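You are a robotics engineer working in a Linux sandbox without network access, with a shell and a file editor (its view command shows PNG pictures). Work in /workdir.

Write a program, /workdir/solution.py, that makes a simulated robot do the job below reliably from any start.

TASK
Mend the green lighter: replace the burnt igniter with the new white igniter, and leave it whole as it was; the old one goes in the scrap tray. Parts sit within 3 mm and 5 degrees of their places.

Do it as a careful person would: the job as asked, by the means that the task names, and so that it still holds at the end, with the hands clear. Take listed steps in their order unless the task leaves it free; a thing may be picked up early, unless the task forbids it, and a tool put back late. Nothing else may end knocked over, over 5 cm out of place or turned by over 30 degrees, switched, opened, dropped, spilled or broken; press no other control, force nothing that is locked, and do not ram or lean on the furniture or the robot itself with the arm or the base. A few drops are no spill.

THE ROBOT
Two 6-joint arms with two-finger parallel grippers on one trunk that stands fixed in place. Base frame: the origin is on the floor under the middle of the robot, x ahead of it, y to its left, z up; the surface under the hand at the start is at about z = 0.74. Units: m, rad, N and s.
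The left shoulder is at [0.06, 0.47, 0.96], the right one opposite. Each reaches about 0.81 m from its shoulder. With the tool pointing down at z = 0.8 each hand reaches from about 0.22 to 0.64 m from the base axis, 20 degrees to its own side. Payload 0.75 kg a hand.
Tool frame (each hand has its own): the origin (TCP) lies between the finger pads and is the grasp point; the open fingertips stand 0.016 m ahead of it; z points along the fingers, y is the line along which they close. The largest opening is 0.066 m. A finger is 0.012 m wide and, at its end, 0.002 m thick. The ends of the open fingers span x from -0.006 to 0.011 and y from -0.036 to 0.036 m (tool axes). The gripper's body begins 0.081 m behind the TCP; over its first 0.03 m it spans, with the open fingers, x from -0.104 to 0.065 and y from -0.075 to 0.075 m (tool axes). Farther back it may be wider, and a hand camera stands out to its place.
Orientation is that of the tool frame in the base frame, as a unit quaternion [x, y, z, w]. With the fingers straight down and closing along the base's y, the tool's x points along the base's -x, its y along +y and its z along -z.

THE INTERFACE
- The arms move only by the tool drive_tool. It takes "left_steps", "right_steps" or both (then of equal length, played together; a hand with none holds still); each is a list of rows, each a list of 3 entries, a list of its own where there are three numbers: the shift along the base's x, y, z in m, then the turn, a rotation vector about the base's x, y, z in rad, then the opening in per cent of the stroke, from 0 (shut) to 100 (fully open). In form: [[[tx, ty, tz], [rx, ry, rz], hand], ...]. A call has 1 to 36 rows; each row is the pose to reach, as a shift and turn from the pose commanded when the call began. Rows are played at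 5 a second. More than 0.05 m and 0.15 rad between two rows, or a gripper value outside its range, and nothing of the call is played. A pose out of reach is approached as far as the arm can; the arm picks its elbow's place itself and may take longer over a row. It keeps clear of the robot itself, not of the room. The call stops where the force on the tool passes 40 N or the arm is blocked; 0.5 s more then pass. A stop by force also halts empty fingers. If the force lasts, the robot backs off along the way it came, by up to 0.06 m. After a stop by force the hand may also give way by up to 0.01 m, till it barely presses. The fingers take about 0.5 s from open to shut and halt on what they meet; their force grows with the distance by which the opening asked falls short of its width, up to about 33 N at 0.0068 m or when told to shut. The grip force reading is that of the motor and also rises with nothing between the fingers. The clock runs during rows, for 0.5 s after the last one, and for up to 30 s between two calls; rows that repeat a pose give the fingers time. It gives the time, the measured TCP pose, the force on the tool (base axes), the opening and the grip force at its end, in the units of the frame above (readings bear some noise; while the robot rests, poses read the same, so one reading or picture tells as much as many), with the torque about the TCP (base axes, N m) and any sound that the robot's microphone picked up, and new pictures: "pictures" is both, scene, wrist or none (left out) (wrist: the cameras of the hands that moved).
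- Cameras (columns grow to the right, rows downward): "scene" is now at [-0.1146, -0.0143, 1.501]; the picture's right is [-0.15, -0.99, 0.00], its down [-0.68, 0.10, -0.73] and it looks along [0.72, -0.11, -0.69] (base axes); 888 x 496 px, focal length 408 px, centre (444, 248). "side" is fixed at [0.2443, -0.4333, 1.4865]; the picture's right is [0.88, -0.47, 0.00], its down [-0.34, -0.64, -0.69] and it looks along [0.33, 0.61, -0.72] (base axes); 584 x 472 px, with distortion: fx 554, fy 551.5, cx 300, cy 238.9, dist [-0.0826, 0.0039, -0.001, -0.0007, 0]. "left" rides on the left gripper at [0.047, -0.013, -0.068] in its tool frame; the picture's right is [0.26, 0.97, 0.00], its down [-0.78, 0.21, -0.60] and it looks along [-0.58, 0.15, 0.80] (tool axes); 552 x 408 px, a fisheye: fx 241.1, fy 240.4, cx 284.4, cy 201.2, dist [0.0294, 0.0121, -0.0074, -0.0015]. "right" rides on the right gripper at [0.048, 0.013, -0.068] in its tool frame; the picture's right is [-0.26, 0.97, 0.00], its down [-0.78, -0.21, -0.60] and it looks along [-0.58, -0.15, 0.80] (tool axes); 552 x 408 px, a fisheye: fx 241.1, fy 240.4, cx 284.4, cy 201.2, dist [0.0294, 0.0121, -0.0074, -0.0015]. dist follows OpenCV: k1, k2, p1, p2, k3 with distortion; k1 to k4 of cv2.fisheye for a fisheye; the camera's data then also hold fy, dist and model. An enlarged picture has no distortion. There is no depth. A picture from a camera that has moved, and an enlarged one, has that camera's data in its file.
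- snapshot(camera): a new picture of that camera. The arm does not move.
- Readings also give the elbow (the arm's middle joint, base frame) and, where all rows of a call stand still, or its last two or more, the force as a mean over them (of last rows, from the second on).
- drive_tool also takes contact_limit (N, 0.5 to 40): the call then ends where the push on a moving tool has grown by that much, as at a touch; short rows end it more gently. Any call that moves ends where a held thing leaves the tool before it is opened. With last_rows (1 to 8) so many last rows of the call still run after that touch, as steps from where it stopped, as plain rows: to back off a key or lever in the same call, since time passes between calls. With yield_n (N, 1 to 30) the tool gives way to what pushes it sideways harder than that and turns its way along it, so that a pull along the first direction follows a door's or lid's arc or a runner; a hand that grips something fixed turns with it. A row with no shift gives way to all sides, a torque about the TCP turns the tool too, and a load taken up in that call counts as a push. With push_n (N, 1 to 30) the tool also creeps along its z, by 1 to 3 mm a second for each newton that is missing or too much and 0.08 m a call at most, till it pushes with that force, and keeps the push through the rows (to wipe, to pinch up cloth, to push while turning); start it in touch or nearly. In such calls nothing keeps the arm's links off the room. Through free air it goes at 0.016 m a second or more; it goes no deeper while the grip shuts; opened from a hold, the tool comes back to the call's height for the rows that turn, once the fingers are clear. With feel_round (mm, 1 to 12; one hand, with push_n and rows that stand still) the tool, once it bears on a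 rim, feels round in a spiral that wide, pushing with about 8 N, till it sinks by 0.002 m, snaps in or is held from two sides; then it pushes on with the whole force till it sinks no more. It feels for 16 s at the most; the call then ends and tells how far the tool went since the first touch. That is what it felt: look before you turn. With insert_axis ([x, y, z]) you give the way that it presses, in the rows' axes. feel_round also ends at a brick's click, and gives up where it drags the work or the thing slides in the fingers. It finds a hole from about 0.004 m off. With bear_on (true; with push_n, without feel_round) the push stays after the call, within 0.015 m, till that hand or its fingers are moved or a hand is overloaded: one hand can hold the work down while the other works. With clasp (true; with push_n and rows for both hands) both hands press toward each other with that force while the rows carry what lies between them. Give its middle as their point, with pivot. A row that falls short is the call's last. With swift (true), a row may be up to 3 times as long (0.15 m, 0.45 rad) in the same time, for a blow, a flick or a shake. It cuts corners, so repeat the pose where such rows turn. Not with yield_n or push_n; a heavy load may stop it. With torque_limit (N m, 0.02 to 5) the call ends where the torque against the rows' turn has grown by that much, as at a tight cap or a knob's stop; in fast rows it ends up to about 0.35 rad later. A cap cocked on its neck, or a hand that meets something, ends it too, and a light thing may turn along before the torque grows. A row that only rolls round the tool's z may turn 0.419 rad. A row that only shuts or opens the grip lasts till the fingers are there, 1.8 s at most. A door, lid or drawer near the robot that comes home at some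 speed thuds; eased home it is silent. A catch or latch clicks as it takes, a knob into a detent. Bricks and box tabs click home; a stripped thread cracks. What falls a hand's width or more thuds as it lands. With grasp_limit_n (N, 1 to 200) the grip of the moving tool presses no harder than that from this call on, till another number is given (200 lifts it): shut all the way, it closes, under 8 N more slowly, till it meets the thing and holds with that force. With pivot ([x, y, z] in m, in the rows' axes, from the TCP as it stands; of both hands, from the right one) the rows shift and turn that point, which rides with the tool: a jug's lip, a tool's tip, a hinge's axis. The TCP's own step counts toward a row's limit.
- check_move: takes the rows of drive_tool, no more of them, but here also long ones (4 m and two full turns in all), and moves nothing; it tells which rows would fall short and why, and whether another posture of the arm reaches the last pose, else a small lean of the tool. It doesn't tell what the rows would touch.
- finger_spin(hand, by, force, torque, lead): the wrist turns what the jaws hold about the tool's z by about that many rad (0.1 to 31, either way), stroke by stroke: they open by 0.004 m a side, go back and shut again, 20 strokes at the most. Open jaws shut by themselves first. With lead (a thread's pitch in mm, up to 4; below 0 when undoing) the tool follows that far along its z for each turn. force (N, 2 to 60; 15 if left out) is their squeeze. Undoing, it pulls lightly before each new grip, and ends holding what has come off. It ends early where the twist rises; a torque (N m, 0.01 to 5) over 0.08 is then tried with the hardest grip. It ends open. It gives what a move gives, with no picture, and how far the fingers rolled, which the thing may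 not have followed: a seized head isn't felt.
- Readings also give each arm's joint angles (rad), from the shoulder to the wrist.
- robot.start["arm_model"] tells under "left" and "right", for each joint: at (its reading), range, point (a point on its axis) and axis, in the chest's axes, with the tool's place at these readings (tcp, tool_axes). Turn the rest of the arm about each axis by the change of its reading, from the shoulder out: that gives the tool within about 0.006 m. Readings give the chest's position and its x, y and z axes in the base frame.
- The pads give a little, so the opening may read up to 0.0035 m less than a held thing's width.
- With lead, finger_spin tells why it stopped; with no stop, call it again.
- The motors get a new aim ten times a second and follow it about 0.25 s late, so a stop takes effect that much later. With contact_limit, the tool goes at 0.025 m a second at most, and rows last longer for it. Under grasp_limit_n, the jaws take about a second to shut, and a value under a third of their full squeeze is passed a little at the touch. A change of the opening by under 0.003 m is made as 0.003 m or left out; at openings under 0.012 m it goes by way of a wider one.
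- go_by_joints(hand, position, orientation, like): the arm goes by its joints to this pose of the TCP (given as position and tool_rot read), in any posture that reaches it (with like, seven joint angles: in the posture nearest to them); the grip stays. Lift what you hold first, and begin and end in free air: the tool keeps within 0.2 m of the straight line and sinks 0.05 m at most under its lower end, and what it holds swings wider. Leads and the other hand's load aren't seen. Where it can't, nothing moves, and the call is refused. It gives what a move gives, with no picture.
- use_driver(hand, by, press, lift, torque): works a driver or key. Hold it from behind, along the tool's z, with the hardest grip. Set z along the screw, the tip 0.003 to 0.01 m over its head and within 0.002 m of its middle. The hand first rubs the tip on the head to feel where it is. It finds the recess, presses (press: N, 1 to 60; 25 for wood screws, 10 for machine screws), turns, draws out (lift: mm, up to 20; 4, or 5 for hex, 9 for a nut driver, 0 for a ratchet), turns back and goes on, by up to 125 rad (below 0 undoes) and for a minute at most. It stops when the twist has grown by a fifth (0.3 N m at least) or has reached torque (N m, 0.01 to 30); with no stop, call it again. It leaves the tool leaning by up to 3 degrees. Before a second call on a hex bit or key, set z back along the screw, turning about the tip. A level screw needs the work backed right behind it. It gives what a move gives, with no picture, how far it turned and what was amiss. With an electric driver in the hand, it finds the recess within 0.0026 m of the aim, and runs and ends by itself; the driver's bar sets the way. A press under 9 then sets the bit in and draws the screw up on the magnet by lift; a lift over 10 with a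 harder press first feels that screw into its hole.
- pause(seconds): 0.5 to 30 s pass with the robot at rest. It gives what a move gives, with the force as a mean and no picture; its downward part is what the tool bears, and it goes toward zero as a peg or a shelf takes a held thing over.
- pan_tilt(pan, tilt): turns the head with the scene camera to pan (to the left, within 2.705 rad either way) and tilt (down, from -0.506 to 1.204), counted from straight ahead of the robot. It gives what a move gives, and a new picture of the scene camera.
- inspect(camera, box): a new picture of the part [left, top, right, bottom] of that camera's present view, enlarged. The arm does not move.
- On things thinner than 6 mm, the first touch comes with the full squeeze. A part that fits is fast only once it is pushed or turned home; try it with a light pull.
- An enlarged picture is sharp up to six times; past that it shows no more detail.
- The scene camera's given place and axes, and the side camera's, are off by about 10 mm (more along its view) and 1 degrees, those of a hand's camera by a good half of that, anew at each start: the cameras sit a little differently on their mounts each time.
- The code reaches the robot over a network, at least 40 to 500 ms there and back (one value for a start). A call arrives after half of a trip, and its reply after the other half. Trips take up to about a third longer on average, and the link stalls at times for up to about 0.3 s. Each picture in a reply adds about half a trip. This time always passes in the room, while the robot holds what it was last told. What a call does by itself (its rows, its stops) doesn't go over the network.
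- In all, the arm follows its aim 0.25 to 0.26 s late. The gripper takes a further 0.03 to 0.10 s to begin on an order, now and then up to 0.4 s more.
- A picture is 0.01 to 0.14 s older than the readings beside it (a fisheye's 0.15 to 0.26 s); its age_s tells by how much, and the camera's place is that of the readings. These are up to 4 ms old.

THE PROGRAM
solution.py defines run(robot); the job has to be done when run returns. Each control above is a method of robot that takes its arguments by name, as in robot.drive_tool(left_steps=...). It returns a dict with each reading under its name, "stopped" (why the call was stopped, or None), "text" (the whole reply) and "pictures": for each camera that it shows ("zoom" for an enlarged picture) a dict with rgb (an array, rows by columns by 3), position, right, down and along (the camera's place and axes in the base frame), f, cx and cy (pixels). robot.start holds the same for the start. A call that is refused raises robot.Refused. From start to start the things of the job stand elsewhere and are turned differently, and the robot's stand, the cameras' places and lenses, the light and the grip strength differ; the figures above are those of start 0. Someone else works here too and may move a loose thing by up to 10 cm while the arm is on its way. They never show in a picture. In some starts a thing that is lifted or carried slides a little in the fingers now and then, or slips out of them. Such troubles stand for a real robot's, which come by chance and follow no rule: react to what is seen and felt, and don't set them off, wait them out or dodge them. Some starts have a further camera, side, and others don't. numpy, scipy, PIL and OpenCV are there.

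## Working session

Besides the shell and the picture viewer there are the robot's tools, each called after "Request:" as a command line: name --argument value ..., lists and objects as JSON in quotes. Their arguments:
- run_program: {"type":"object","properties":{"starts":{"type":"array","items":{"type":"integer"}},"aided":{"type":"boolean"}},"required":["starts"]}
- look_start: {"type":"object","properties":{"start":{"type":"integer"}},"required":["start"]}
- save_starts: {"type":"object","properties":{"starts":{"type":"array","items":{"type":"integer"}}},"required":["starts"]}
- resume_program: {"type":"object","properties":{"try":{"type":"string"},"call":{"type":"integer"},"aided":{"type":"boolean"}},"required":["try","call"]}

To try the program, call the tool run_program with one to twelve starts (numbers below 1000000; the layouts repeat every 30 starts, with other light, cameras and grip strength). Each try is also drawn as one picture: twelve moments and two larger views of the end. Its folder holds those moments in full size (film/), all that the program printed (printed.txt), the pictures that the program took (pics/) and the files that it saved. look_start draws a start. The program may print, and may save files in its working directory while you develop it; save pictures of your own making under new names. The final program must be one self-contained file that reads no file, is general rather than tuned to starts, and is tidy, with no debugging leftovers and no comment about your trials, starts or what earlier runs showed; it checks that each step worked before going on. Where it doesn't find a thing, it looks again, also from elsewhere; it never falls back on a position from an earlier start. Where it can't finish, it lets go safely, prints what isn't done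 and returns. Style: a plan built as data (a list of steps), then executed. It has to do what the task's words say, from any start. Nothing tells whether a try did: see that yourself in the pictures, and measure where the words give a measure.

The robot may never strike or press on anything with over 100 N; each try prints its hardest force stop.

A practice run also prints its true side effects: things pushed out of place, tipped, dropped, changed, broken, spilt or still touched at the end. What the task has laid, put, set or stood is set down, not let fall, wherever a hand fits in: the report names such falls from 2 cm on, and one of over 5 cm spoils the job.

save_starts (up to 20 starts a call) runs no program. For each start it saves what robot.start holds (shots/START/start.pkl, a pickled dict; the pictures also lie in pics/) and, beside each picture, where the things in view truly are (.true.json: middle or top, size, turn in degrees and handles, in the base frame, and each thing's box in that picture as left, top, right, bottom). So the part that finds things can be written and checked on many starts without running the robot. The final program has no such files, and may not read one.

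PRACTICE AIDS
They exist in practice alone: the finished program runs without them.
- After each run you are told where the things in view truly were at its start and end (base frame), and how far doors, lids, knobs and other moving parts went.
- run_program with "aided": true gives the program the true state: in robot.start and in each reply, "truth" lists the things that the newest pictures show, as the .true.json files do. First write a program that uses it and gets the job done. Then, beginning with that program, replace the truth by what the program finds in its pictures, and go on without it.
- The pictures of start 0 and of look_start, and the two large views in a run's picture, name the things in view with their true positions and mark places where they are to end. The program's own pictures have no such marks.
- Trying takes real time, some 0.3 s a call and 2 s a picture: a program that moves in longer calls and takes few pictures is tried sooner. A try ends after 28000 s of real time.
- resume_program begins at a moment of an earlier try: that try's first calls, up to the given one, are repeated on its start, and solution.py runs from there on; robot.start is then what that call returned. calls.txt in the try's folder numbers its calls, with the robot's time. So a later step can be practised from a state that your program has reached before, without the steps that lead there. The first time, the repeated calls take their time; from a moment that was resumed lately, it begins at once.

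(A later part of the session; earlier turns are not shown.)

```bash
cd /workdir && ls && wc -l src/*.py && cat src/a_geo.py src/b_pic.py
```

```text
__pycache__
dev
old
pics
runs
shots
solution.py
src
start0
  122 src/a_geo.py
  166 src/b_pic.py
   64 src/c_shapes.py
  143 src/d_arm.py
  148 src/e_est.py
  524 src/f_job.py
 1167 total
"""Mends the green lighter: collar, cover and trigger off, igniter changed, all put back.

The joints are soft and their readings are off by degrees, so every move is aimed by the hand
cameras: outlines of the parts are fitted to the pictures, and one filter keeps track of the
parts and of the arms' errors. The job itself is the list PLAN at the end.
"""
import copy
from collections import namedtuple

import cv2
import numpy as np
from scipy.interpolate import CubicSpline
from scipy.linalg import block_diag
from scipy.ndimage import map_coordinates
from scipy.spatial import cKDTree
from scipy.spatial.transform import Rotation

MM = 0.001
UP = np.array([0.0, 0.0, 1.0])
HANDS = ("left", "right")


class Trouble(Exception):
    """Something didn't go as it should."""


# ---------------------------------------------------------------- geometry

def rot(vector):
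    return Rotation.from_rotvec(vector).as_matrix()


def rotvec(matrix):
    return Rotation.from_matrix(matrix).as_rotvec()


def unit(v):
    return v / (np.linalg.norm(v, axis=-1, keepdims=True) + 1e-12)


class Pose:
    """A rigid frame: origin p and axes R."""

    def __init__(self, p=(0, 0, 0), R=None):
        self.p = np.array(p, float)
        self.R = np.eye(3) if R is None else np.array(R, float)

    @staticmethod
    def flat(x, y, z, yaw):
        return Pose((x, y, z), rot(UP * yaw))

    def __matmul__(self, other):
        return Pose(self.p + self.R @ other.p, self.R @ other.R)

    def __call__(self, points):
        return np.asarray(points, float) @ self.R.T + self.p

    def inv(self):
        return Pose(-self.R.T @ self.p, self.R.T)

    def shifted(self, shift):
        return Pose(self.p + shift, self.R)

    def nudged(self, twist):
        return Pose(self.p + twist[:3], rot(twist[3:]) @ self.R)

    def twist_to(self, other):
        return np.r_[other.p - self.p, rotvec(other.R @ self.R.T)]

    def raised(self, height):
        return self.shifted(UP * height)

    @property
    def yaw(self):
        return np.arctan2(-self.R[0, 1], self.R[1, 1])

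    @property
    def angle(self):
        return np.linalg.norm(rotvec(self.R))


def at(x, y, z, R=None):
    """A pose given in mm."""
    return Pose(np.array([x, y, z]) * MM, R)


def pointing(heading, lean):
    """Tool axes: fingers down, camera on the side of `heading`, fingertips leaning that way; in degrees."""
    return Rotation.from_euler("ZYX", [heading, -lean, 180], degrees=True).as_matrix()


class Chain:
    """Kinematics of one arm, from the robot's own arm model."""
    JOINTS = [0, 1, 3, 4, 5, 6]

    def __init__(self, model, chest):
        self.rest = np.array(model["at"])[self.JOINTS]
        self.range = np.array(model["range"])[self.JOINTS]
        self.points = np.array(model["point"])[self.JOINTS] + chest
        self.axes = unit(np.array(model["axis"])[self.JOINTS])
        axes = Rotation.from_matrix(np.array(model["tool_axes"]).T).as_matrix()
        self.tool = Pose(np.array(model["tcp"]) + chest, axes)

    def forward(self, q):
        """The TCP's pose and its Jacobian."""
        link, axes, points = Pose(), [], []
        for point, axis, R in zip(self.points, self.axes, rot(self.axes * (q - self.rest)[:, None])):
            axes.append(link.R @ axis)
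            points.append(link(point))
            link = link @ Pose(point - R @ point, R)
        tcp = link @ self.tool
        return tcp, np.vstack([np.cross(axes, tcp.p - points).T, np.transpose(axes)])

    def inverse(self, tcp, q):
        for _ in range(50):
            here, J = self.forward(q)
            miss = here.twist_to(tcp)
            if np.abs(miss).max() < 1e-6:
                break
            step = np.linalg.solve(J.T @ J + 1e-6 * np.eye(6), J.T @ miss)
            q = q + step / max(1.0, np.abs(step).max() / 0.3)
        return q


# ---------------------------------------------------------------- pictures

def sample(image, uv):
    return map_coordinates(image, [uv[..., 1], uv[..., 0]], order=1, mode="nearest")


class Edges:
    """Edge points of a thing, in its own frame.

    Each point is a ring of candidates, of which the outermost one makes the outline from a given
    view. Seen from the camera, the picture's `channel` is higher to the left of the direction `along`.
    Faint edges are used where they show, but aren't missed where they don't.
    """

    def __init__(self, channel, rings, along, faint=False):
        self.channel, self.rings, self.along, self.faint = channel, rings, along, faint

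    def fainter(self):
        return Edges(self.channel, self.rings, self.along, True)

    @staticmethod
    def of_wall(channel, line, along, profile):
        """A wall over a line in the plane, with a profile of (inset, height); in mm."""
        inward = along[:, ::-1] * [-1, 1]
        inset, height = np.transpose(profile)
        xy = line[:, None] + inward[:, None] * inset[:, None]
        rings = np.concatenate([xy, np.broadcast_to(height[:, None], xy[..., :1].shape)], -1)
        return Edges(channel, rings * MM, np.c_[along, np.zeros(len(along))])

    @staticmethod
    def curved(channel, knots, profile, step):
        knots = np.array(knots, float)
        length = np.r_[0, np.cumsum(np.linalg.norm(np.diff(knots, axis=0), axis=1))]
        curve, places = CubicSpline(length, knots, bc_type="natural"), np.arange(step / 2, length[-1], step)
        return Edges.of_wall(channel, curve(places), unit(curve(places, 1)), profile)

    @staticmethod
    def straight(channel, corners, profile, step):
        line, along = [], []
        for a, b in zip(np.array(corners[:-1], float), np.array(corners[1:], float)):
            n = max(2, int(np.linalg.norm(b - a) / step))
            line += [a + (b - a) * (i + 1) / (n + 1) for i in range(n)]
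            along += [unit(b - a)] * n
        return Edges.of_wall(channel, np.array(line), np.array(along), profile)

    def outline(self, pose, eye):
        """The outline's points and directions, for a thing at `pose` seen from `eye`."""
        rings, along = pose(self.rings), self.along @ pose.R.T
        sight = unit(rings - eye)
        outward = np.cross(sight.mean(1), along)
        return rings[np.arange(len(rings)), np.einsum("nkc,nc->nk", sight, outward).argmax(1)], along


def points_of(shape):
    return np.vstack([edges.rings.reshape(-1, 3) for edges in shape])


class Picture:
    """One picture with its camera; `pose` may be replaced by a better one."""

    def __init__(self, data):
        axes = np.stack([data["right"], data["down"], data["along"]], 1)
        self.pose = Pose(data["position"], Rotation.from_matrix(axes).as_matrix())
        self.focal = np.array([data["f"], data.get("fy", data["f"])])
        self.centre = np.array([data["cx"], data["cy"]]) - 0.5
        self.fisheye = data["dist"] if data.get("model") == "fisheye" else None
        self.rgb = cv2.GaussianBlur(np.asarray(data["rgb"], np.float32), (0, 0), 0.7)
        self.clear = np.zeros(self.rgb.shape[:2], np.uint8)
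        self.clear[3:-3, 3:-3] = 1
        if self.fisheye is not None:
            v, u = np.indices(self.clear.shape)
            self.clear[np.hypot(u - self.centre[0], v - self.centre[1]) > 1.09 * self.focal[0]] = 0
        r, g, b = self.rgb.transpose(2, 0, 1)
        light, green = r + g + b, (g - 0.6 * r - 0.4 * b) / 6
        self.channels = {
            "green": green,
            "red": -green,
            "brass": (r - b) / 12,
            "cool": (b - r) / (light + 30) / 0.02,
            "light": light / 25,
            "dark": -light / 25,
        }

    def _stretch(self, angle):
        return 1 + sum(k * angle ** (2 * i + 2) for i, k in enumerate(self.fisheye))

    def project(self, points):
        X = (np.asarray(points) - self.pose.p) @ self.pose.R
        if self.fisheye is None:
            return X[..., :2] / np.maximum(X[..., 2:], 1e-3) * self.focal + self.centre
        radius = np.hypot(X[..., 0], X[..., 1]) + 1e-12
        angle = np.minimum(np.arctan2(radius, X[..., 2]), 1.5)
        return X[..., :2] * (angle * self._stretch(angle) / radius)[..., None] * self.focal + self.centre

    def without(self, *bodies):
        """The same picture, with what lies behind these bodies (sets of points) marked as hidden."""
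        view = copy.copy(self)
        view.clear = self.clear.copy()
        for points in bodies:
            hull = cv2.convexHull(np.round(self.project(points)).astype(np.int32))
            cv2.fillConvexPoly(view.clear, hull, 0)
            cv2.polylines(view.clear, [hull], True, 0, 4)
        return view

    def measure(self, edges, pose, reach):
        """Seeks the edges of a thing at `pose` within `reach` pixels.

        Gives, for each edge point in view: its place, the pixels per metre by which it would move
        across the edge, the pixels by which the picture's edge is off, and whether there is one.
        """
        points, along = edges.outline(pose, self.pose.p)
        uv = self.project(points)
        seen = sample(self.clear, uv) > 0
        points, along, uv = points[seen], along[seen], uv[seen]
        tangent = unit(self.project(points + 1e-4 * along) - uv)
        normal = tangent[:, ::-1] * [-1, 1]
        slope = np.stack([((self.project(points + 1e-5 * e) - uv) * normal).sum(1) / 1e-5 for e in np.eye(3)], 1)
        steps = np.arange(-reach - 1.5, reach + 1.51, 0.5)
        line = uv[:, None] + steps[:, None] * normal[:, None]
        profile = sum(sample(self.channels[edges.channel], line + k * tangent[:, None]) for k in (-1, 0, 1)) / 3
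        fall = (profile[:, :-4] - profile[:, 4:]) * sample(self.clear, line[:, 2:-2])
        n, best = np.arange(len(uv)), fall[:, 1:-1].argmax(1) + 1
        before, peak, after = fall[n, best - 1], fall[n, best], fall[n, best + 1]
        fine = np.clip(0.5 * (before - after) / np.minimum(before - 2 * peak + after, -1e-9), -1, 1)
        return points, slope, steps[best + 2] + 0.5 * fine, (peak > 1) & (peak >= np.maximum(before, after))

    def seek(self, shape, centre, radius):
        """Where a thing lies flat within `radius` of `centre`, turned any way: (score up to 1, pose).

        The picture is redrawn as seen from above, and the outline is slid and turned over it.
        """
        shape = [edges for edges in shape if not edges.faint]
        own = points_of(shape)
        middle = (own.min(0) + own.max(0)) / 2
        size = np.linalg.norm((own - middle)[:, :2], axis=1).max()
        centre = centre + UP * middle[2]
        cell = max(size / 45, 0.5 * np.linalg.norm(centre - self.pose.p) / self.focal[0], 0.8 * MM)
        half, span = int(1.3 * size / cell) + 2, int(radius / cell)
        steps = np.arange(-half - span, half + span + 1) * cell
        grid = centre + np.stack(np.meshgrid(steps, steps, [0.0], indexing="ij"), -1)[:, :, 0]
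        uv = self.project(grid)
        clear = np.float32(cv2.erode(sample(self.clear, uv), np.ones((3, 3))))
        slopes = {}
        for name in {edges.channel for edges in shape}:
            slope = np.stack(np.gradient(cv2.GaussianBlur(sample(self.channels[name], uv), (0, 0), 1.1)), -1)
            slopes[name] = np.float32(slope * clear[..., None] / np.sqrt((slope ** 2).sum(-1, keepdims=True) + 0.36))
        count, best = sum(len(edges.rings) for edges in shape), (-1.0, None)
        for yaw in np.linspace(-np.pi, np.pi, int(3 * size / cell) + 8, endpoint=False):
            pose = Pose.flat(*centre, yaw) @ Pose(-middle)
            needed = np.zeros((2 * half + 1, 2 * half + 1), np.float32)
            stencils = {name: np.zeros((*needed.shape, 2), np.float32) for name in slopes}
            for edges in shape:
                points, along = edges.outline(pose, self.pose.p)
                sight = points - self.pose.p
                points = self.pose.p + sight * (centre[2] - self.pose.p[2]) / sight[:, 2:]
                i, j = np.clip(np.round((points - centre)[:, :2] / cell).astype(int) + half, 0, 2 * half).T
                np.add.at(stencils[edges.channel], (i, j), along[:, 1::-1] * [-1, 1] / count)
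                np.add.at(needed, (i, j), 1 / count)
            score = sum(cv2.matchTemplate(slopes[name], stencils[name], cv2.TM_CCORR) for name in slopes)
            score /= np.maximum(cv2.matchTemplate(clear, needed, cv2.TM_CCORR), 0.7)
            i, j = np.unravel_index(score.argmax(), score.shape)
            if score[i, j] > best[0]:
                best = (score[i, j], pose.shifted([(i - span) * cell, (j - span) * cell, 0]))
        return best
```

```bash
cd /workdir && cat src/c_shapes.py src/d_arm.py
```

```text
# ---------------------------------------------------------------- the things' shapes
# In mm. The lighter's y points to its tail, its x to the trigger's side, and z is counted from the
# surface that it lies on; the cover and the trigger share its frame when they are in place.

def box(x, y):
    return [(-x, -y), (x, -y), (x, y), (-x, y), (-x, -y)]


TABLE_Z, BOARD_Z, TRAY_FLOOR = 0.740, 0.751, 4 * MM
SEAM, HEIGHT, BARREL_X = 13.0, 26.0, -6.8
COLLAR_ON, COLLAR_OFF = -30.0, -122.0
OUTLINE = [(2.8, -17.3), (6.1, -14.3), (11.3, -11.4), (16.5, -8.3), (21.5, -3.1), (25.1, 4.2), (26.8, 14.0),
           (27.0, 24.0), (26.3, 34.0), (25.2, 44.0), (22.3, 64.0), (19.4, 84.0), (17.0, 104.0),
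           (14.8, 124.0), (12.9, 133.8), (10.3, 140.6), (5.6, 144.7), (-2.0, 146.5), (-8.0, 146.8),
           (-15.0, 146.0), (-21.4, 143.5), (-25.0, 137.2), (-26.5, 128.0), (-26.9, 104.0), (-26.5, 84.0),
           (-25.8, 64.0), (-24.8, 44.0), (-23.5, 24.0), (-21.6, 4.1), (-20.0, -5.8), (-17.5, -18.3)]
RIM = [(0.08, 20.0), (0.14, 22.0), (0.42, 23.5), (0.95, 24.7), (1.85, 25.5), (3.0, 26.0)]
OCTAGON = [(7, 1), (0, 8), (0, 18), (7, 25)]
ROD = [(5 - 5 * np.cos(a), SEAM + 5 * np.sin(a)) for a in np.linspace(-1.5, 1.5, 21)]

BOARD = [Edges.straight("cool", box(128, 318), [(0, 0)], 5.0)]
TRAY = [Edges.straight("light", box(36, 41), [(0, 5)], 2.0), Edges.straight("dark", box(43, 48), [(0, 21)], 2.0)]
COVER = [Edges.curved("green", OUTLINE, RIM, 2.0)]
SHELL = [Edges.curved("green", OUTLINE, [(0, SEAM - 1), (0, SEAM)], 2.0)]
BARREL = [Edges.straight("cool", [(BARREL_X + 5 * s, y) for y in (-104, -48)[::s]], ROD, 2.0).fainter()
          for s in (1, -1)]
COLLAR = [Edges.straight("dark", [(12 * s, y) for y in (-8, 12)[::s]], OCTAGON, 1.0) for s in (1, -1)] + [
    Edges.straight("dark", [(x * s, 13 * s) for x in xs], [(0, 7), (0, top)], 0.4)
    for s, wide, top in ((1, 11, 21), (-1, 9.5, 19)) for xs in ((wide, 5.5), (-5.5, -wide))]
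TRIGGER = [Edges.straight("red", [(1.4, 41.6), (-12.9, 41.6), (-12.9, 2.1), (-6.85, 2.1), (-6.85, 19.2), (-1.2, 23.0),
                                  (4.9, 24.2), (12.55, 22.9), (17.9, 19.85), (17.9, 41.6), (10.5, 41.6), (10.5, 48.6),
                                  (1.4, 48.6), (1.4, 41.6)], [(0, 21)], 1.0)]
NEW = [Edges.straight("brass", [(-5.55, 20.4), (-5.55, 9), (5.55, 9), (5.55, 20.4)], [(0, 11.7)], 0.8),
       Edges.straight("brass", [(5.55, 20.4), (-5.55, 20.4)], [(0, 3), (0, 11.7)], 0.8),
       Edges.straight("light", [(-5.9, 5), (-5.9, -11), (5.9, -11), (5.9, 5)], [(0, 11.7)], 1.0)]
PLUNGER = Edges.straight("dark", [(-3.6, -12), (-3.6, -20.4), (3.6, -20.4), (3.6, -12)], [(0, 2.6), (0, 9.4)], 0.8)
BURNT = [Edges.straight("dark", [(5.9, -11), (5.9, 20.5), (-5.9, 20.5), (-5.9, -11)], [(0, 0.5), (0, 11.5)], 1.0),
         Edges.straight("dark", [(-5.7, 8.8), (5.7, 8.8)], [(0, 11.7)], 0.8), PLUNGER.fainter()]

# The fingers, in the frame of their tips, and the hand cameras' usual poses in that frame; in m.
TIP, STROKE = at(2.5, 0, 16), 0.066
MOUNT = {"left": Pose((0.0450, -0.0126, -0.0836), rot([-0.5434, -0.4182, 1.2640])),
         "right": Pose((0.0451, 0.0126, -0.0835), rot([-0.4478, -0.5826, 1.7592]))}


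def finger_section(width, side, up, bulge=0.0):
    """The four corners of one finger's cross-section, `up` metres from its tip."""
    inner, outer = width / 2 + 0.09 * up, width / 2 + 0.00156 + 0.451 * up + bulge
    front, back = 0.005 + 0.2 * up, -0.005 - 0.328 * up
    return np.array([[front, side * outer, -up], [front, side * inner, -up],
                     [back, side * inner, -up], [back, side * outer, -up]])


def finger_edges(width):
    points, along = [], []
    for side in (-1, 1):
        end, root = finger_section(width, side, 0.0), finger_section(width, side, 0.03)
        for a, b in ((root[0], end[0]), (end[1], end[2]), (end[2], root[2])):
            n = int(np.linalg.norm(b - a) / 0.0012)
            points += [a + (b - a) * (i + 0.5) / n for i in range(1, n - 1)]
            along += [side * unit(b - a)] * (n - 2)
    return Edges("dark", np.array(points)[:, None], np.array(along))


# ---------------------------------------------------------------- the arms

class Arm:
    """One arm, steered joint by joint.

    Each joint comes to rest off its command by a part due to its load and a part due to friction
    against its last motion. Both are learnt from where the moves end, and added to the next commands.
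    """
    COMPLIANCE = np.array([1 / 150, 1 / 200, 1 / 200, 0, 0, 0])
    SHOULDER = np.array([0, 1, 0, 0, 0, 0])
    LEAST_STEP = np.array([0.6, 0.5, 1.5, 1, 1, 1]) / 1000
    SCATTER = np.array([0.9, 1.6, 3, 4, 3.5, 4]) / 1000
    FRICTION = np.array([2.2, 22, 5, 0.5, 0.5, 0.5]) / 1000
    FRICTION_DOUBT = np.array([0.7, 5, 2, 1, 1, 1]) / 1000
    LOAD_DOUBT = np.array([10, 15, 10, 40, 20, 40]) / 1000
    LOAD_DRIFT = np.array([8, 20, 20, 80, 30, 80]) / 1000

    def __init__(self, link, hand):
        self.link, self.hand = link, hand
        self.chain = Chain(link.reply["arm_model"][hand], np.array(link.reply["chest position"]))
        self.error, self.mount = np.zeros(9), MOUNT[hand]
        self.read()
        self.opening = min(self.width, STROKE)
        self.lag = np.c_[np.zeros(6), self.FRICTION]
        self.restart()

    def read(self):
        reply, hand = self.link.reply, self.hand
        tcp = Pose(reply[hand + "_position"], Rotation.from_quat(reply[hand + "_tool_rot"]).as_matrix())
        q = np.array(reply[hand + "_joint angles"])[Chain.JOINTS]
        here, J = self.chain.forward(q)
        weight = np.array([80, 80, 80, 0.3, 0.3, 0.3])
        self.q = q + np.linalg.solve(J.T * weight @ J + np.eye(6), J.T * weight @ here.twist_to(tcp))
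        self.width = reply[hand + "_grip_width"]

    def restart(self):
        """At the start and after a stop, the robot's command is the pose that it reads."""
        self.command = self.q.copy()
        self.doubt = np.c_[self.LOAD_DOUBT, self.FRICTION_DOUBT][..., None] ** 2 * np.eye(2)

    @property
    def pose(self):
        """The best estimate of where the fingertips truly are."""
        return (self.chain.forward(self.q + self.error[:6])[0] @ TIP).shifted(self.error[6:])

    @property
    def fingers(self):
        """The fingers, cut into convex pieces."""
        pose, heights, pieces = self.pose, np.arange(0, 0.085, 0.012), []
        for side in (-1, 1):
            cuts = [finger_section(self.width, side, up, 0.6 * max(0, up - 0.035)) for up in heights]
            pieces += [pose(np.vstack(pair)) for pair in zip(cuts, cuts[1:])]
        return pieces

    def joints_for(self, pose, near):
        """The readings at which the fingertips have this pose; None if it is out of reach."""
        tcp = pose.shifted(-self.error[6:]) @ TIP.inv()
        q = self.chain.inverse(tcp, near + self.error[:6])
        solved = np.abs(self.chain.forward(q)[0].twist_to(tcp)).max() < 1e-4
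        q = q - self.error[:6]
        return q if solved and np.all((self.chain.range[:, 0] + 0.05 < q) & (q < self.chain.range[:, 1] - 0.05)) else None

    def play(self, commands, opening=None, rest=1):
        """Runs through joint commands, and then stands still for `rest` rows."""
        self.opening = self.opening if opening is None else opening
        path = [self.command]
        for q in commands:
            gap = self.chain.forward(path[-1])[0].twist_to(self.chain.forward(q)[0])
            n = int(max(np.linalg.norm(gap[:3]) / 0.04, np.linalg.norm(gap[3:]) / 0.125)) + 1
            path += list(np.linspace(path[-1], q, n + 1)[1:])
        path = path[1:] + path[-1:] * rest
        for first in range(0, len(path), 36):
            origin, part = self.chain.forward(self.command)[0], path[first:first + 36]
            twists = [origin.twist_to(self.chain.forward(q)[0]).round(4) for q in part]
            rows = [[twist[:3].tolist(), twist[3:].tolist(), 100 * self.opening / STROKE] for twist in twists]
            self.link.call("drive_tool", **{self.hand + "_steps": rows})
            self.command = self.chain.inverse(origin.nudged(twists[-1]), part[-1])

    def move(self, goal, opening=None, free=True):
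        """Takes the fingertips to a pose in a straight line; `free` says that nothing is touched on the way."""
        start, q0 = self.pose, self.q
        twist = start.twist_to(goal)
        n = int(max(np.linalg.norm(twist[:3]) / 0.025, np.linalg.norm(twist[3:]) / 0.11)) + 1
        q, lead, heading, commands = q0, self.command - q0, np.zeros(6), []
        for i in range(1, n + 1):
            target = self.joints_for(start.nudged(twist * i / n), q)
            if target is None:
                raise Trouble(f"the {self.hand} hand can't reach there")
            turns = np.abs(target - q) > self.LEAST_STEP
            heading = np.where(turns, np.sign(target - q), heading)
            lead = np.where(turns, self.lag[:, 0] + self.lag[:, 1] * heading, lead)
            q = np.where(turns, target, q)
            commands.append(q + lead)
        self.play(commands, opening)
        self.doubt[:, 0, 0] += (self.LOAD_DRIFT * np.abs(self.q - q0).max()) ** 2 + (0.2 * self.SCATTER) ** 2
        if free:
            self._learn(heading)

    def _learn(self, heading):
        """One Kalman step for each joint that was moved."""
        terms = np.c_[heading != 0, heading]
        surprise = (self.command - self.q - (self.lag * terms).sum(1)) * terms[:, 0]
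        self.doubt[:, 0, 0] += np.maximum(np.abs(surprise) - 4 * self.SCATTER, 0) ** 2
        spread = np.einsum("jab,jb->ja", self.doubt, terms)
        gain = spread / ((spread * terms).sum(1) + self.SCATTER ** 2)[:, None]
        self.lag += gain * surprise[:, None]
        self.doubt -= gain[:, :, None] * spread[:, None]

    def torques(self, force):
        """The offset of the command with which the three big joints push this force."""
        return self.chain.forward(self.q)[1][:3].T @ force * self.COMPLIANCE

    def jaws(self, opening):
        self.play([self.command], opening, rest=4)


class Link:
    """The robot, with its last readings and the sounds heard."""

    def __init__(self, robot):
        self.robot, self.reply, self.sounds = robot, robot.start, []
        self.arms = [Arm(self, hand) for hand in HANDS]

    def call(self, control, **arguments):
        try:
            reply = getattr(self.robot, control)(**arguments)
        except self.robot.Refused as refusal:
            raise Trouble(f"{control} was refused: {refusal}") from None
        self.sounds += [line for line in reply["text"].splitlines() if line.startswith("heard")]
        if "left_position" in reply:
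            self.reply = reply
            for arm in self.arms:
                arm.read()
        if reply["stopped"]:
            for arm in self.arms:
                arm.restart()
            raise Trouble(f"a move was stopped: {reply['stopped']}")
        return reply

    def heard(self, sound):
        return any(sound in line for line in self.sounds)
```

```bash
cd /workdir && cat src/e_est.py && sed -n 1,270p src/f_job.py
```

```text
# ---------------------------------------------------------------- where things are

def robust_fit(A, y, weight, information, pull, scale):
    """Least squares with a prior, giving little weight to residuals beyond `scale`."""
    x = np.zeros(A.shape[1])
    for s in (scale, scale / 2, scale / 4, scale / 8):
        w = weight / (1 + ((A @ x - y) / max(s, 0.5)) ** 2) ** 2
        total = A.T @ (A * w[:, None]) + information
        x = np.linalg.solve(total, A.T @ (w * y) + pull)
    return x, total


def find_mount(picture, hand, width):
    """The hand camera's pose in the fingertips' frame, from the fingers' outline; None if they aren't found."""
    edges, nominal = finger_edges(width), MOUNT[hand]
    points, picture.pose = edges.rings[::3, 0], nominal
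    normal = unit(picture.project(points + 1e-4 * edges.along[::3]) - picture.project(points))[:, ::-1] * [-1, 1]
    light = np.log(cv2.GaussianBlur(picture.rgb.sum(2), (0, 0), 1.2) + 60)
    span = np.arange(-14, 15) * MM
    shifts = np.stack(np.meshgrid(span, span, span[::2]), -1).reshape(-1, 3) @ nominal.R.T
    uv = picture.project(points - shifts[:, None])
    score = np.clip(sample(light, uv + 2 * normal) - sample(light, uv - 2 * normal), -0.4, 0.4).mean(1)
    picture.pose = nominal.shifted(shifts[score.argmax()])
    information = np.diag(1 / np.array([0.02] * 3 + [0.05] * 3) ** 2)
    for reach in (4, 3, 2, 2):
        X, slope, off, found = picture.measure(edges, Pose(), reach)
        A = -np.c_[slope, np.cross(X - picture.pose.p, slope)]
        x, _ = robust_fit(A, off, found, information, information @ picture.pose.twist_to(nominal), reach)
        picture.pose = picture.pose.nudged(x)
    return picture.pose if np.mean(found & (np.abs(off) < 0.6)) > 0.6 else None


class Part:
    """A thing whose pose is tracked: in the room, or relative to the hand or the part that bears it.

    `foot` is the height of its underside in its own frame, and `seat` its place in the lighter.
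    """

    def __init__(self, name, shape, grip=None, foot=0.0, seat=None):
        self.name, self.shape, self.grip, self.foot, self.seat = name, shape, grip, foot * MM, seat
        self.frame, self.bearer = None, None

    @property
    def pose(self):
        return self.bearer.pose @ self.frame if self.bearer else self.frame

    @property
    def held(self):
        return isinstance(self.bearer, Arm)

    @property
    def body(self):
        return self.pose(points_of(self.shape))

    @property
    def middle(self):
        """The middle of its plain outline, in its own frame."""
        points = points_of([edges for edges in self.shape if not edges.faint])
        return (points.min(0) + points.max(0)) / 2

    def attach(self, bearer, pose):
        self.frame, self.bearer = bearer.pose.inv() @ pose, bearer


class Tracker:
    """One Kalman filter over the errors of the arms' readings and the parts' poses."""
    ARM_ERROR = np.array([0.012, 0.012, 0.015, 0.04, 0.04, 0.04, 0.002, 0.002, 0.002])
    ARM_DRIFT = np.array([0.001, 0.002, 0.002, 0.004, 0.004, 0.004, 0.001, 0.001, 0.001])

    def __init__(self, arms, parts):
        self.arms, self.parts = arms, parts
        self.slots = {arm: slice(9 * i, 9 * i + 9) for i, arm in enumerate(arms)}
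        self.slots.update({part: slice(18 + 6 * i, 24 + 6 * i) for i, part in enumerate(parts)})
        self.cov = np.diag(np.r_[self.ARM_ERROR, self.ARM_ERROR, np.full(6 * len(parts), 0.01)] ** 2)
        self.seen_from = {arm: arm.q.copy() for arm in arms}

    def _reset(self, part, spread):
        slot = self.slots[part]
        self.cov[slot], self.cov[:, slot] = 0, 0
        self.cov[slot, slot] = np.diag(np.square(spread))

    def lay(self, part, pose, floor, shift=0.003, turn=0.03):
        """The part lies flat on a floor at this height, within about `shift` and `turn` of the pose."""
        part.frame, part.bearer = Pose.flat(*pose.p[:2], floor - part.foot, pose.yaw), None
        self._reset(part, [shift, shift, 2e-4, 1e-3, 2e-3, turn])

    def hold(self, part, arm):
        """The part moves with the hand from now on."""
        part.attach(arm, part.pose)
        self._reset(part, [0.001] * 3 + [0.02] * 3)

    def loosen(self, part, shift):
        """The part may have moved by about this much, on its floor or between the pads."""
        free = np.outer(UP, UP) if not part.held else np.outer(part.bearer.pose.R[:, 1], part.bearer.pose.R[:, 1])
        turn = (0.5 if part.held else 2) * shift / np.ptp(points_of(part.shape), axis=0).max()
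        slot = self.slots[part]
        self.cov[slot, slot] += block_diag((np.eye(3) - free) * shift ** 2, free * turn ** 2)

    def _rows(self, points, slope, camera, part):
        """How each measured edge offset depends on the filter's state."""
        A = np.zeros((len(points), len(self.cov)))
        A[:, self.slots[part]] = np.c_[slope, np.cross(points - part.pose.p, slope)]
        for arm, sign in [(camera, -1)] + [(part.bearer, 1)] * part.held:
            tcp, J = arm.chain.forward(arm.q + arm.error[:6])
            A[:, self.slots[arm]] += sign * np.c_[np.c_[slope, np.cross(points - tcp.p, slope)] @ J, slope]
        return A

    def _apply(self, x):
        for part in self.parts:
            twist = x[self.slots[part]].reshape(2, 3)
            if part.held:
                part.frame = part.frame.nudged((twist @ part.bearer.pose.R).ravel())
            elif part.frame and not part.bearer:
                part.frame = part.frame.nudged(twist.ravel())
        for arm in self.arms:
            arm.error = arm.error + x[self.slots[arm]]

    def fit(self, camera, picture, part, reach, least):
        """Fits the part to a picture of this arm's camera, seeking its edges within `reach` pixels.

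        Says whether at least the share `least` of the edges in view was found; if not, nothing is changed.
        """
        for arm in self.arms:
            moved = min(np.abs(arm.q - self.seen_from[arm]).max(), 1.0)
            self.cov[self.slots[arm], self.slots[arm]] += np.diag(self.ARM_DRIFT ** 2) * (0.01 + moved)
            self.seen_from[arm] = arm.q.copy()
        errors, frames = [arm.error for arm in self.arms], [other.frame for other in self.parts]
        information, change = np.linalg.inv(self.cov), np.zeros(len(self.cov))
        for r in [r for r in (48, 34, 24, 16, 11, 8, 6, 4, 3) if r <= reach] + [2, 2]:
            picture.pose = camera.pose @ camera.mount
            measured = [picture.measure(edges, part.pose, r) for edges in part.shape]
            points, slope, off, found = map(np.concatenate, zip(*measured))
            A = self._rows(points, slope, camera, part)
            x, total = robust_fit(A, off, found * 1.0, information, -information @ change, r)
            self._apply(x)
            change += x
        plain = np.repeat([not edges.faint for edges in part.shape], [len(m[0]) for m in measured])
        good = np.sum(plain & found & (np.abs(A @ x - off) < 1.0))
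        self.quality = good / max(1, plain.sum()), good, change @ information @ change
        if good >= max(12, least * plain.sum()):
            self.cov = np.linalg.inv(total)
            return True
        for arm, error in zip(self.arms, errors):
            arm.error = error
        for other, frame in zip(self.parts, frames):
            other.frame = frame
        return False


# ---------------------------------------------------------------- the job

# Where the fingertips take a thing, in its frame; how thick it is there; how far the jaws open for it. In mm.
Grip = namedtuple("Grip", "point width opening")
BARREL_GRIP = Grip((BARREL_X, -44, 6), 9.7, 30)
IGNITER_GRIP, IGNITER_SEAT = Grip((0, 0, 8), 10.7, 22), at(6.2, 63.6, 9)
HEADING, LEAN = {"left": -90, "right": 90}, 24
REST = {"left": at(330, 340, 900, pointing(-90, LEAN)), "right": at(330, -300, 900, pointing(90, LEAN))}
HOVER, CRUISE_Z = 0.05, BOARD_Z + 0.034


class Job:
    """The robot's skills. Each can be run again after a failure, and goes on from how things then lie."""

    def __init__(self, robot):
        self.link = Link(robot)
        self.left, self.right = self.arms = self.link.arms
        self.board = Part("board", BOARD)
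        self.tray = Part("scrap tray", TRAY)
        self.lighter = Part("lighter", COVER, Grip((-0.6, 52, 7), 48.5, 66))
        self.collar = Part("collar", COLLAR, Grip((0, 0, 8), 23.5, 41), 0, at(BARREL_X, COLLAR_ON, 0))
        self.cover = Part("cover", COVER, Grip((1.8, 22, 17), 50, 66), SEAM, Pose())
        self.trigger = Part("trigger", TRIGGER, Grip((2.45, 31, 16.5), 29.8, 41), 6, Pose())
        self.burnt = Part("burnt igniter", BURNT, IGNITER_GRIP, 0, IGNITER_SEAT)
        self.new = Part("new igniter", NEW, IGNITER_GRIP, 0, IGNITER_SEAT)
        self.parts = [self.board, self.tray, self.lighter, self.collar, self.cover, self.trigger, self.burnt, self.new]
        self.tracker = Tracker(self.arms, self.parts)
        for part in (self.collar, self.cover, self.trigger, self.burnt):
            part.frame, part.bearer = part.seat, self.lighter
        self.bench, self.home, self.grips = None, None, {}

    # ------------------------------------------------------------ seeing

    def floor(self, point):
        """The height of the surface under a point."""
        for part, half, z in ((self.tray, (0.042, 0.047), BOARD_Z + TRAY_FLOOR), (self.board, (0.13, 0.32), BOARD_Z)):
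            if part.frame and np.all(np.abs(part.pose.inv()(point)[:2]) < half):
                return z
        return TABLE_Z

    def floor_under(self, part, pose):
        return BOARD_Z if part in (self.board, self.tray) else self.floor(pose(part.middle))

    def lay(self, part, pose, **doubt):
        self.tracker.lay(part, pose, self.floor_under(part, pose), **doubt)

    def snapshot(self, arm):
        return Picture(self.link.call("snapshot", camera=arm.hand)["pictures"][arm.hand])

    def view(self, arm, picture, part):
        """The picture without what the fingers, and other parts in them, hide of this part."""
        picture.pose = arm.pose @ arm.mount
        loads = [other.body for other in self.parts if other.bearer is arm and other is not part]
        return picture.without(*self.left.fingers, *self.right.fingers, *loads)

    def refit(self, arm, picture, part):
        """Corrects the pose of a part that is about where it is thought to be; says whether it is."""
        view = self.view(arm, picture, part)
        for shift, reach, least in ((0.0015, 4, 0.7), (0.004, 11, 0.6), (0.008, 24, 0.6)):
            self.tracker.loosen(part, shift)
            if self.tracker.fit(arm, view, part, reach, least):
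                return True
        return False

    def look(self, arm, *parts):
        picture = self.snapshot(arm)
        for part in parts:
            if not self.refit(arm, picture, part):
                raise Trouble(f"the {part.name} isn't where it should be")
        self.tracker.fit(arm, self.view(arm, picture, self.board), self.board, 6, 0.6)

    def seek(self, picture, part, centre, radius):
        """Where the part lies in a picture, or None."""
        floor, pose = self.floor_under(part, Pose(centre - part.middle)), None
        for _ in range(2):
            score, pose = picture.seek(part.shape, np.r_[centre[:2], floor - part.foot], radius)
            if floor == self.floor_under(part, pose):
                break
            floor = self.floor_under(part, pose)
        self.score = score
        return pose if score > 0.45 else None

    def alone_in(self, picture, part):
        """The picture without the other known things that could be taken for this part."""
        others = [other for other in self.parts[2:] if other is not part and other.frame and not other.bearer]
        return picture.without(*(other.body for other in others))

    def find(self, arm, part):
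        """Seeks a lying part all round the place where it was; says whether it was found."""
        picture, before = self.snapshot(arm), part.pose
        self.tracker.fit(arm, self.view(arm, picture, self.board), self.board, 11, 0.6)
        pose = self.seek(self.alone_in(self.view(arm, picture, part), part), part, before(part.middle), 0.125)
        if pose:
            self.lay(part, pose)
            if part is self.tray or self.refit(arm, picture, part):
                return True
            self.lay(part, before)
        return False

    def search(self, parts, centre, radius):
        """Seeks lying parts with the head's camera."""
        for arm in self.arms[::-1]:
            self.rest(arm)
        for pan in (0.0, 0.4, -0.4):
            picture = Picture(self.link.call("pan_tilt", pan=pan, tilt=0.85)["pictures"]["scene"])
            for part in list(parts):
                pose = self.seek(picture, part, centre, radius)
                if pose:
                    self.lay(part, pose, shift=0.03, turn=0.04)
                    parts = [other for other in parts if other is not part]
            if not parts:
                return
        raise Trouble(f"the {parts[0].name} can't be found")

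    def locate(self, arm, part):
        """Finds a lying part: from near by, from farther off, and at last with the head's camera."""
        side = 1 if arm is self.left else -1
        for attempt in range(2):
            for x, y, z in ((0, 35, 90), (-20, 60, 160), (-70, 0, 160), (-40, 130, 200)):
                arm.move(at(x, side * y, z, REST[arm.hand].R).shifted(part.pose(part.middle)),
                         None if arm in self.grips else STROKE)
                if self.find(arm, part):
                    return
            if attempt == 0:
                self.search([part], part.pose(part.middle), 0.2)
        raise Trouble(f"the {part.name} can't be made out")

    # ------------------------------------------------------------ handling

    def load(self, arm):
        return next((part for part in self.parts if part.bearer is arm), None)

    def rest(self, arm):
        if np.linalg.norm(arm.pose.p - REST[arm.hand].p) > 0.04:
            arm.move(REST[arm.hand])

    def alone(self, hand):
        """This hand's arm, once the other is out of its way."""
        arm, other = self.arms if hand == "left" else self.arms[::-1]
        self.rest(other)
        return arm

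    def grasp(self, arm, part, grip):
        """The fingertips' pose for a grip, in the part's frame: the usual one, or else one within reach."""
        turned = abs(part.pose.yaw) > np.pi / 2
        for lean in (LEAN, 35, 12, 0):
            pose = at(*grip.point, pointing(HEADING[arm.hand] + 180 * turned, lean))
            if all(arm.joints_for((part.pose @ pose).raised(z), arm.q) is not None for z in (0, HOVER)):
                return pose
        raise Trouble(f"the {part.name} is out of reach")

    def holds(self, arm):
        return arm in self.grips and abs(arm.width - self.grips[arm].width * MM) < 3 * MM

    def take(self, arm, part, grip=None):
        """Shuts the jaws on a part; one that sits in the lighter is aimed at by the lighter's outline."""
        grip, guide = grip or part.grip, part.bearer or part
        if not self.grips:
            self.locate(arm, guide)
        grasp = self.grasp(arm, part, grip)
        for height in (HOVER, 0.026):
            arm.move((part.pose @ grasp).raised(height), grip.opening * MM)
            self.look(arm, guide)
        for _ in range(4):
            for height in (0.013, 0.004, 0.0):
                arm.move((part.pose @ grasp).raised(height))
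            self.look(arm, guide)
            miss = part.pose.inv()(arm.pose.p) - grasp.p
            if np.all(np.abs(miss) < np.array([1.8, 2.5, 1.2]) * MM):
                break
        if np.linalg.norm(miss) > 5 * MM:
            raise Trouble(f"the {arm.hand} hand doesn't get to the {part.name}")
        arm.jaws(0.0)
        self.grips[arm] = grip
        if not self.holds(arm):
            raise Trouble(f"the {part.name} isn't between the jaws")

    def carry(self, arm, pose, free=True):
        """Moves so that the part in the hand comes to this pose."""
        part = self.load(arm)
        arm.move(pose @ part.frame.inv(), free=free)
        if not self.holds(arm):
            raise Trouble(f"the {part.name} slipped out of the fingers")

    def cruising(self, part, pose):
        return pose.raised(CRUISE_Z - part.foot - pose.p[2])

    def lift(self, arm):
        part = self.load(arm)
        start = part.pose
        if start.p[2] + part.foot < CRUISE_Z - 0.012:
            for height in (0.004, 0.012):
                self.carry(arm, start.raised(height), free=False)
            self.carry(arm, self.cruising(part, start))

    def pick(self, arm, part):
        if part.bearer is not arm:
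            self.take(arm, part)
            self.tracker.hold(part, arm)
            self.look(arm, part)
        self.lift(arm)

    def let_go(self, arm, opening):
        """Opens the jaws and rises from what they held."""
        self.grips.pop(arm, None)
        arm.jaws(opening * MM)
        start = arm.pose
        arm.move(start.raised(0.012), free=False)
        for _ in range(3):
            arm.move(start.raised(max(0.02, CRUISE_Z + 0.008 - start.p[2])))
            if arm.pose.p[2] > CRUISE_Z:
                break

    def lower(self, arm, place):
        """Sets the part in the hand down flat at a place, and lets go."""
        part = self.load(arm)
        pose = Pose.flat(*place.p[:2], self.floor_under(part, place) - part.foot, place.yaw)
        for height in (0.014, 0.005):
            self.carry(arm, pose.raised(height))
        for depth in (0.0015, 0.004, 0.007):
            self.carry(arm, pose.raised(-depth), free=False)
            if part.pose.p[2] > pose.p[2] - depth + 0.0012:
                break
        self.lay(part, part.pose)
        self.let_go(arm, part.grip.opening)

    def free_place(self, part):
        """A place for the part near the bench, clear of all else and well away from the robot's own body."""
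        if part is self.lighter:
            return self.bench
        others = [other for other in self.parts if other is not part and not other.held]
        taken = cKDTree(np.vstack([other.body[:, :2] for other in others]))
        outline, side = points_of(part.shape) - part.middle, 1 if part.bearer is self.left else -1
        spots = [(x, side * y, 0) for x in np.arange(0.37, 0.52, 0.005) for y in np.arange(0.05, 0.35, 0.01)]
        room = lambda spot: min(taken.query((outline + spot)[:, :2])[0].min(), 0.024)
        return Pose(max(spots, key=lambda spot: room(spot) - 0.01 * spot[0] - 0.003 * abs(spot[1])) - part.middle)

    def set_down(self, arm, place):
        part = self.load(arm)
        self.carry(arm, self.cruising(part, place))
        self.look(arm, part)
        self.lower(arm, place)

    def strain(self, sense, sound):
        """The right hand pushes the collar along the barrel ever harder, and the left holds against it."""
        self.link.sounds.clear()
        bases, start = [arm.command for arm in self.arms], self.collar.pose.p - self.lighter.pose.p
        axis = sense * self.lighter.pose.R[:, 1]
        for force in range(4, 41, 3):
            for arm, base, sign in zip(self.arms, bases, (-1, 1)):
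                arm.play([base + arm.torques(sign * force * axis)])
            if self.link.heard(sound) or (self.collar.pose.p - self.lighter.pose.p - start) @ axis > 0.02:
                break
        return bases

    def slide_collar(self, places):
        for y in places:
            self.carry(self.right, self.lighter.pose @ at(BARREL_X, y, 0.7), free=y < -50)

    def collar_y(self, pose=None):
        """How far along the lighter the collar sits, in mm."""
        return self.lighter.pose.inv()((pose or self.collar.pose).p)[1] / MM

    def hold_by_both_ends(self):
        self.take(self.alone("left"), self.lighter)
        if not self.collar.bearer:
            self.right.move(self.lighter.pose @ at(BARREL_X, -35, 65, REST["right"].R))
            self.look(self.right, self.lighter)
```

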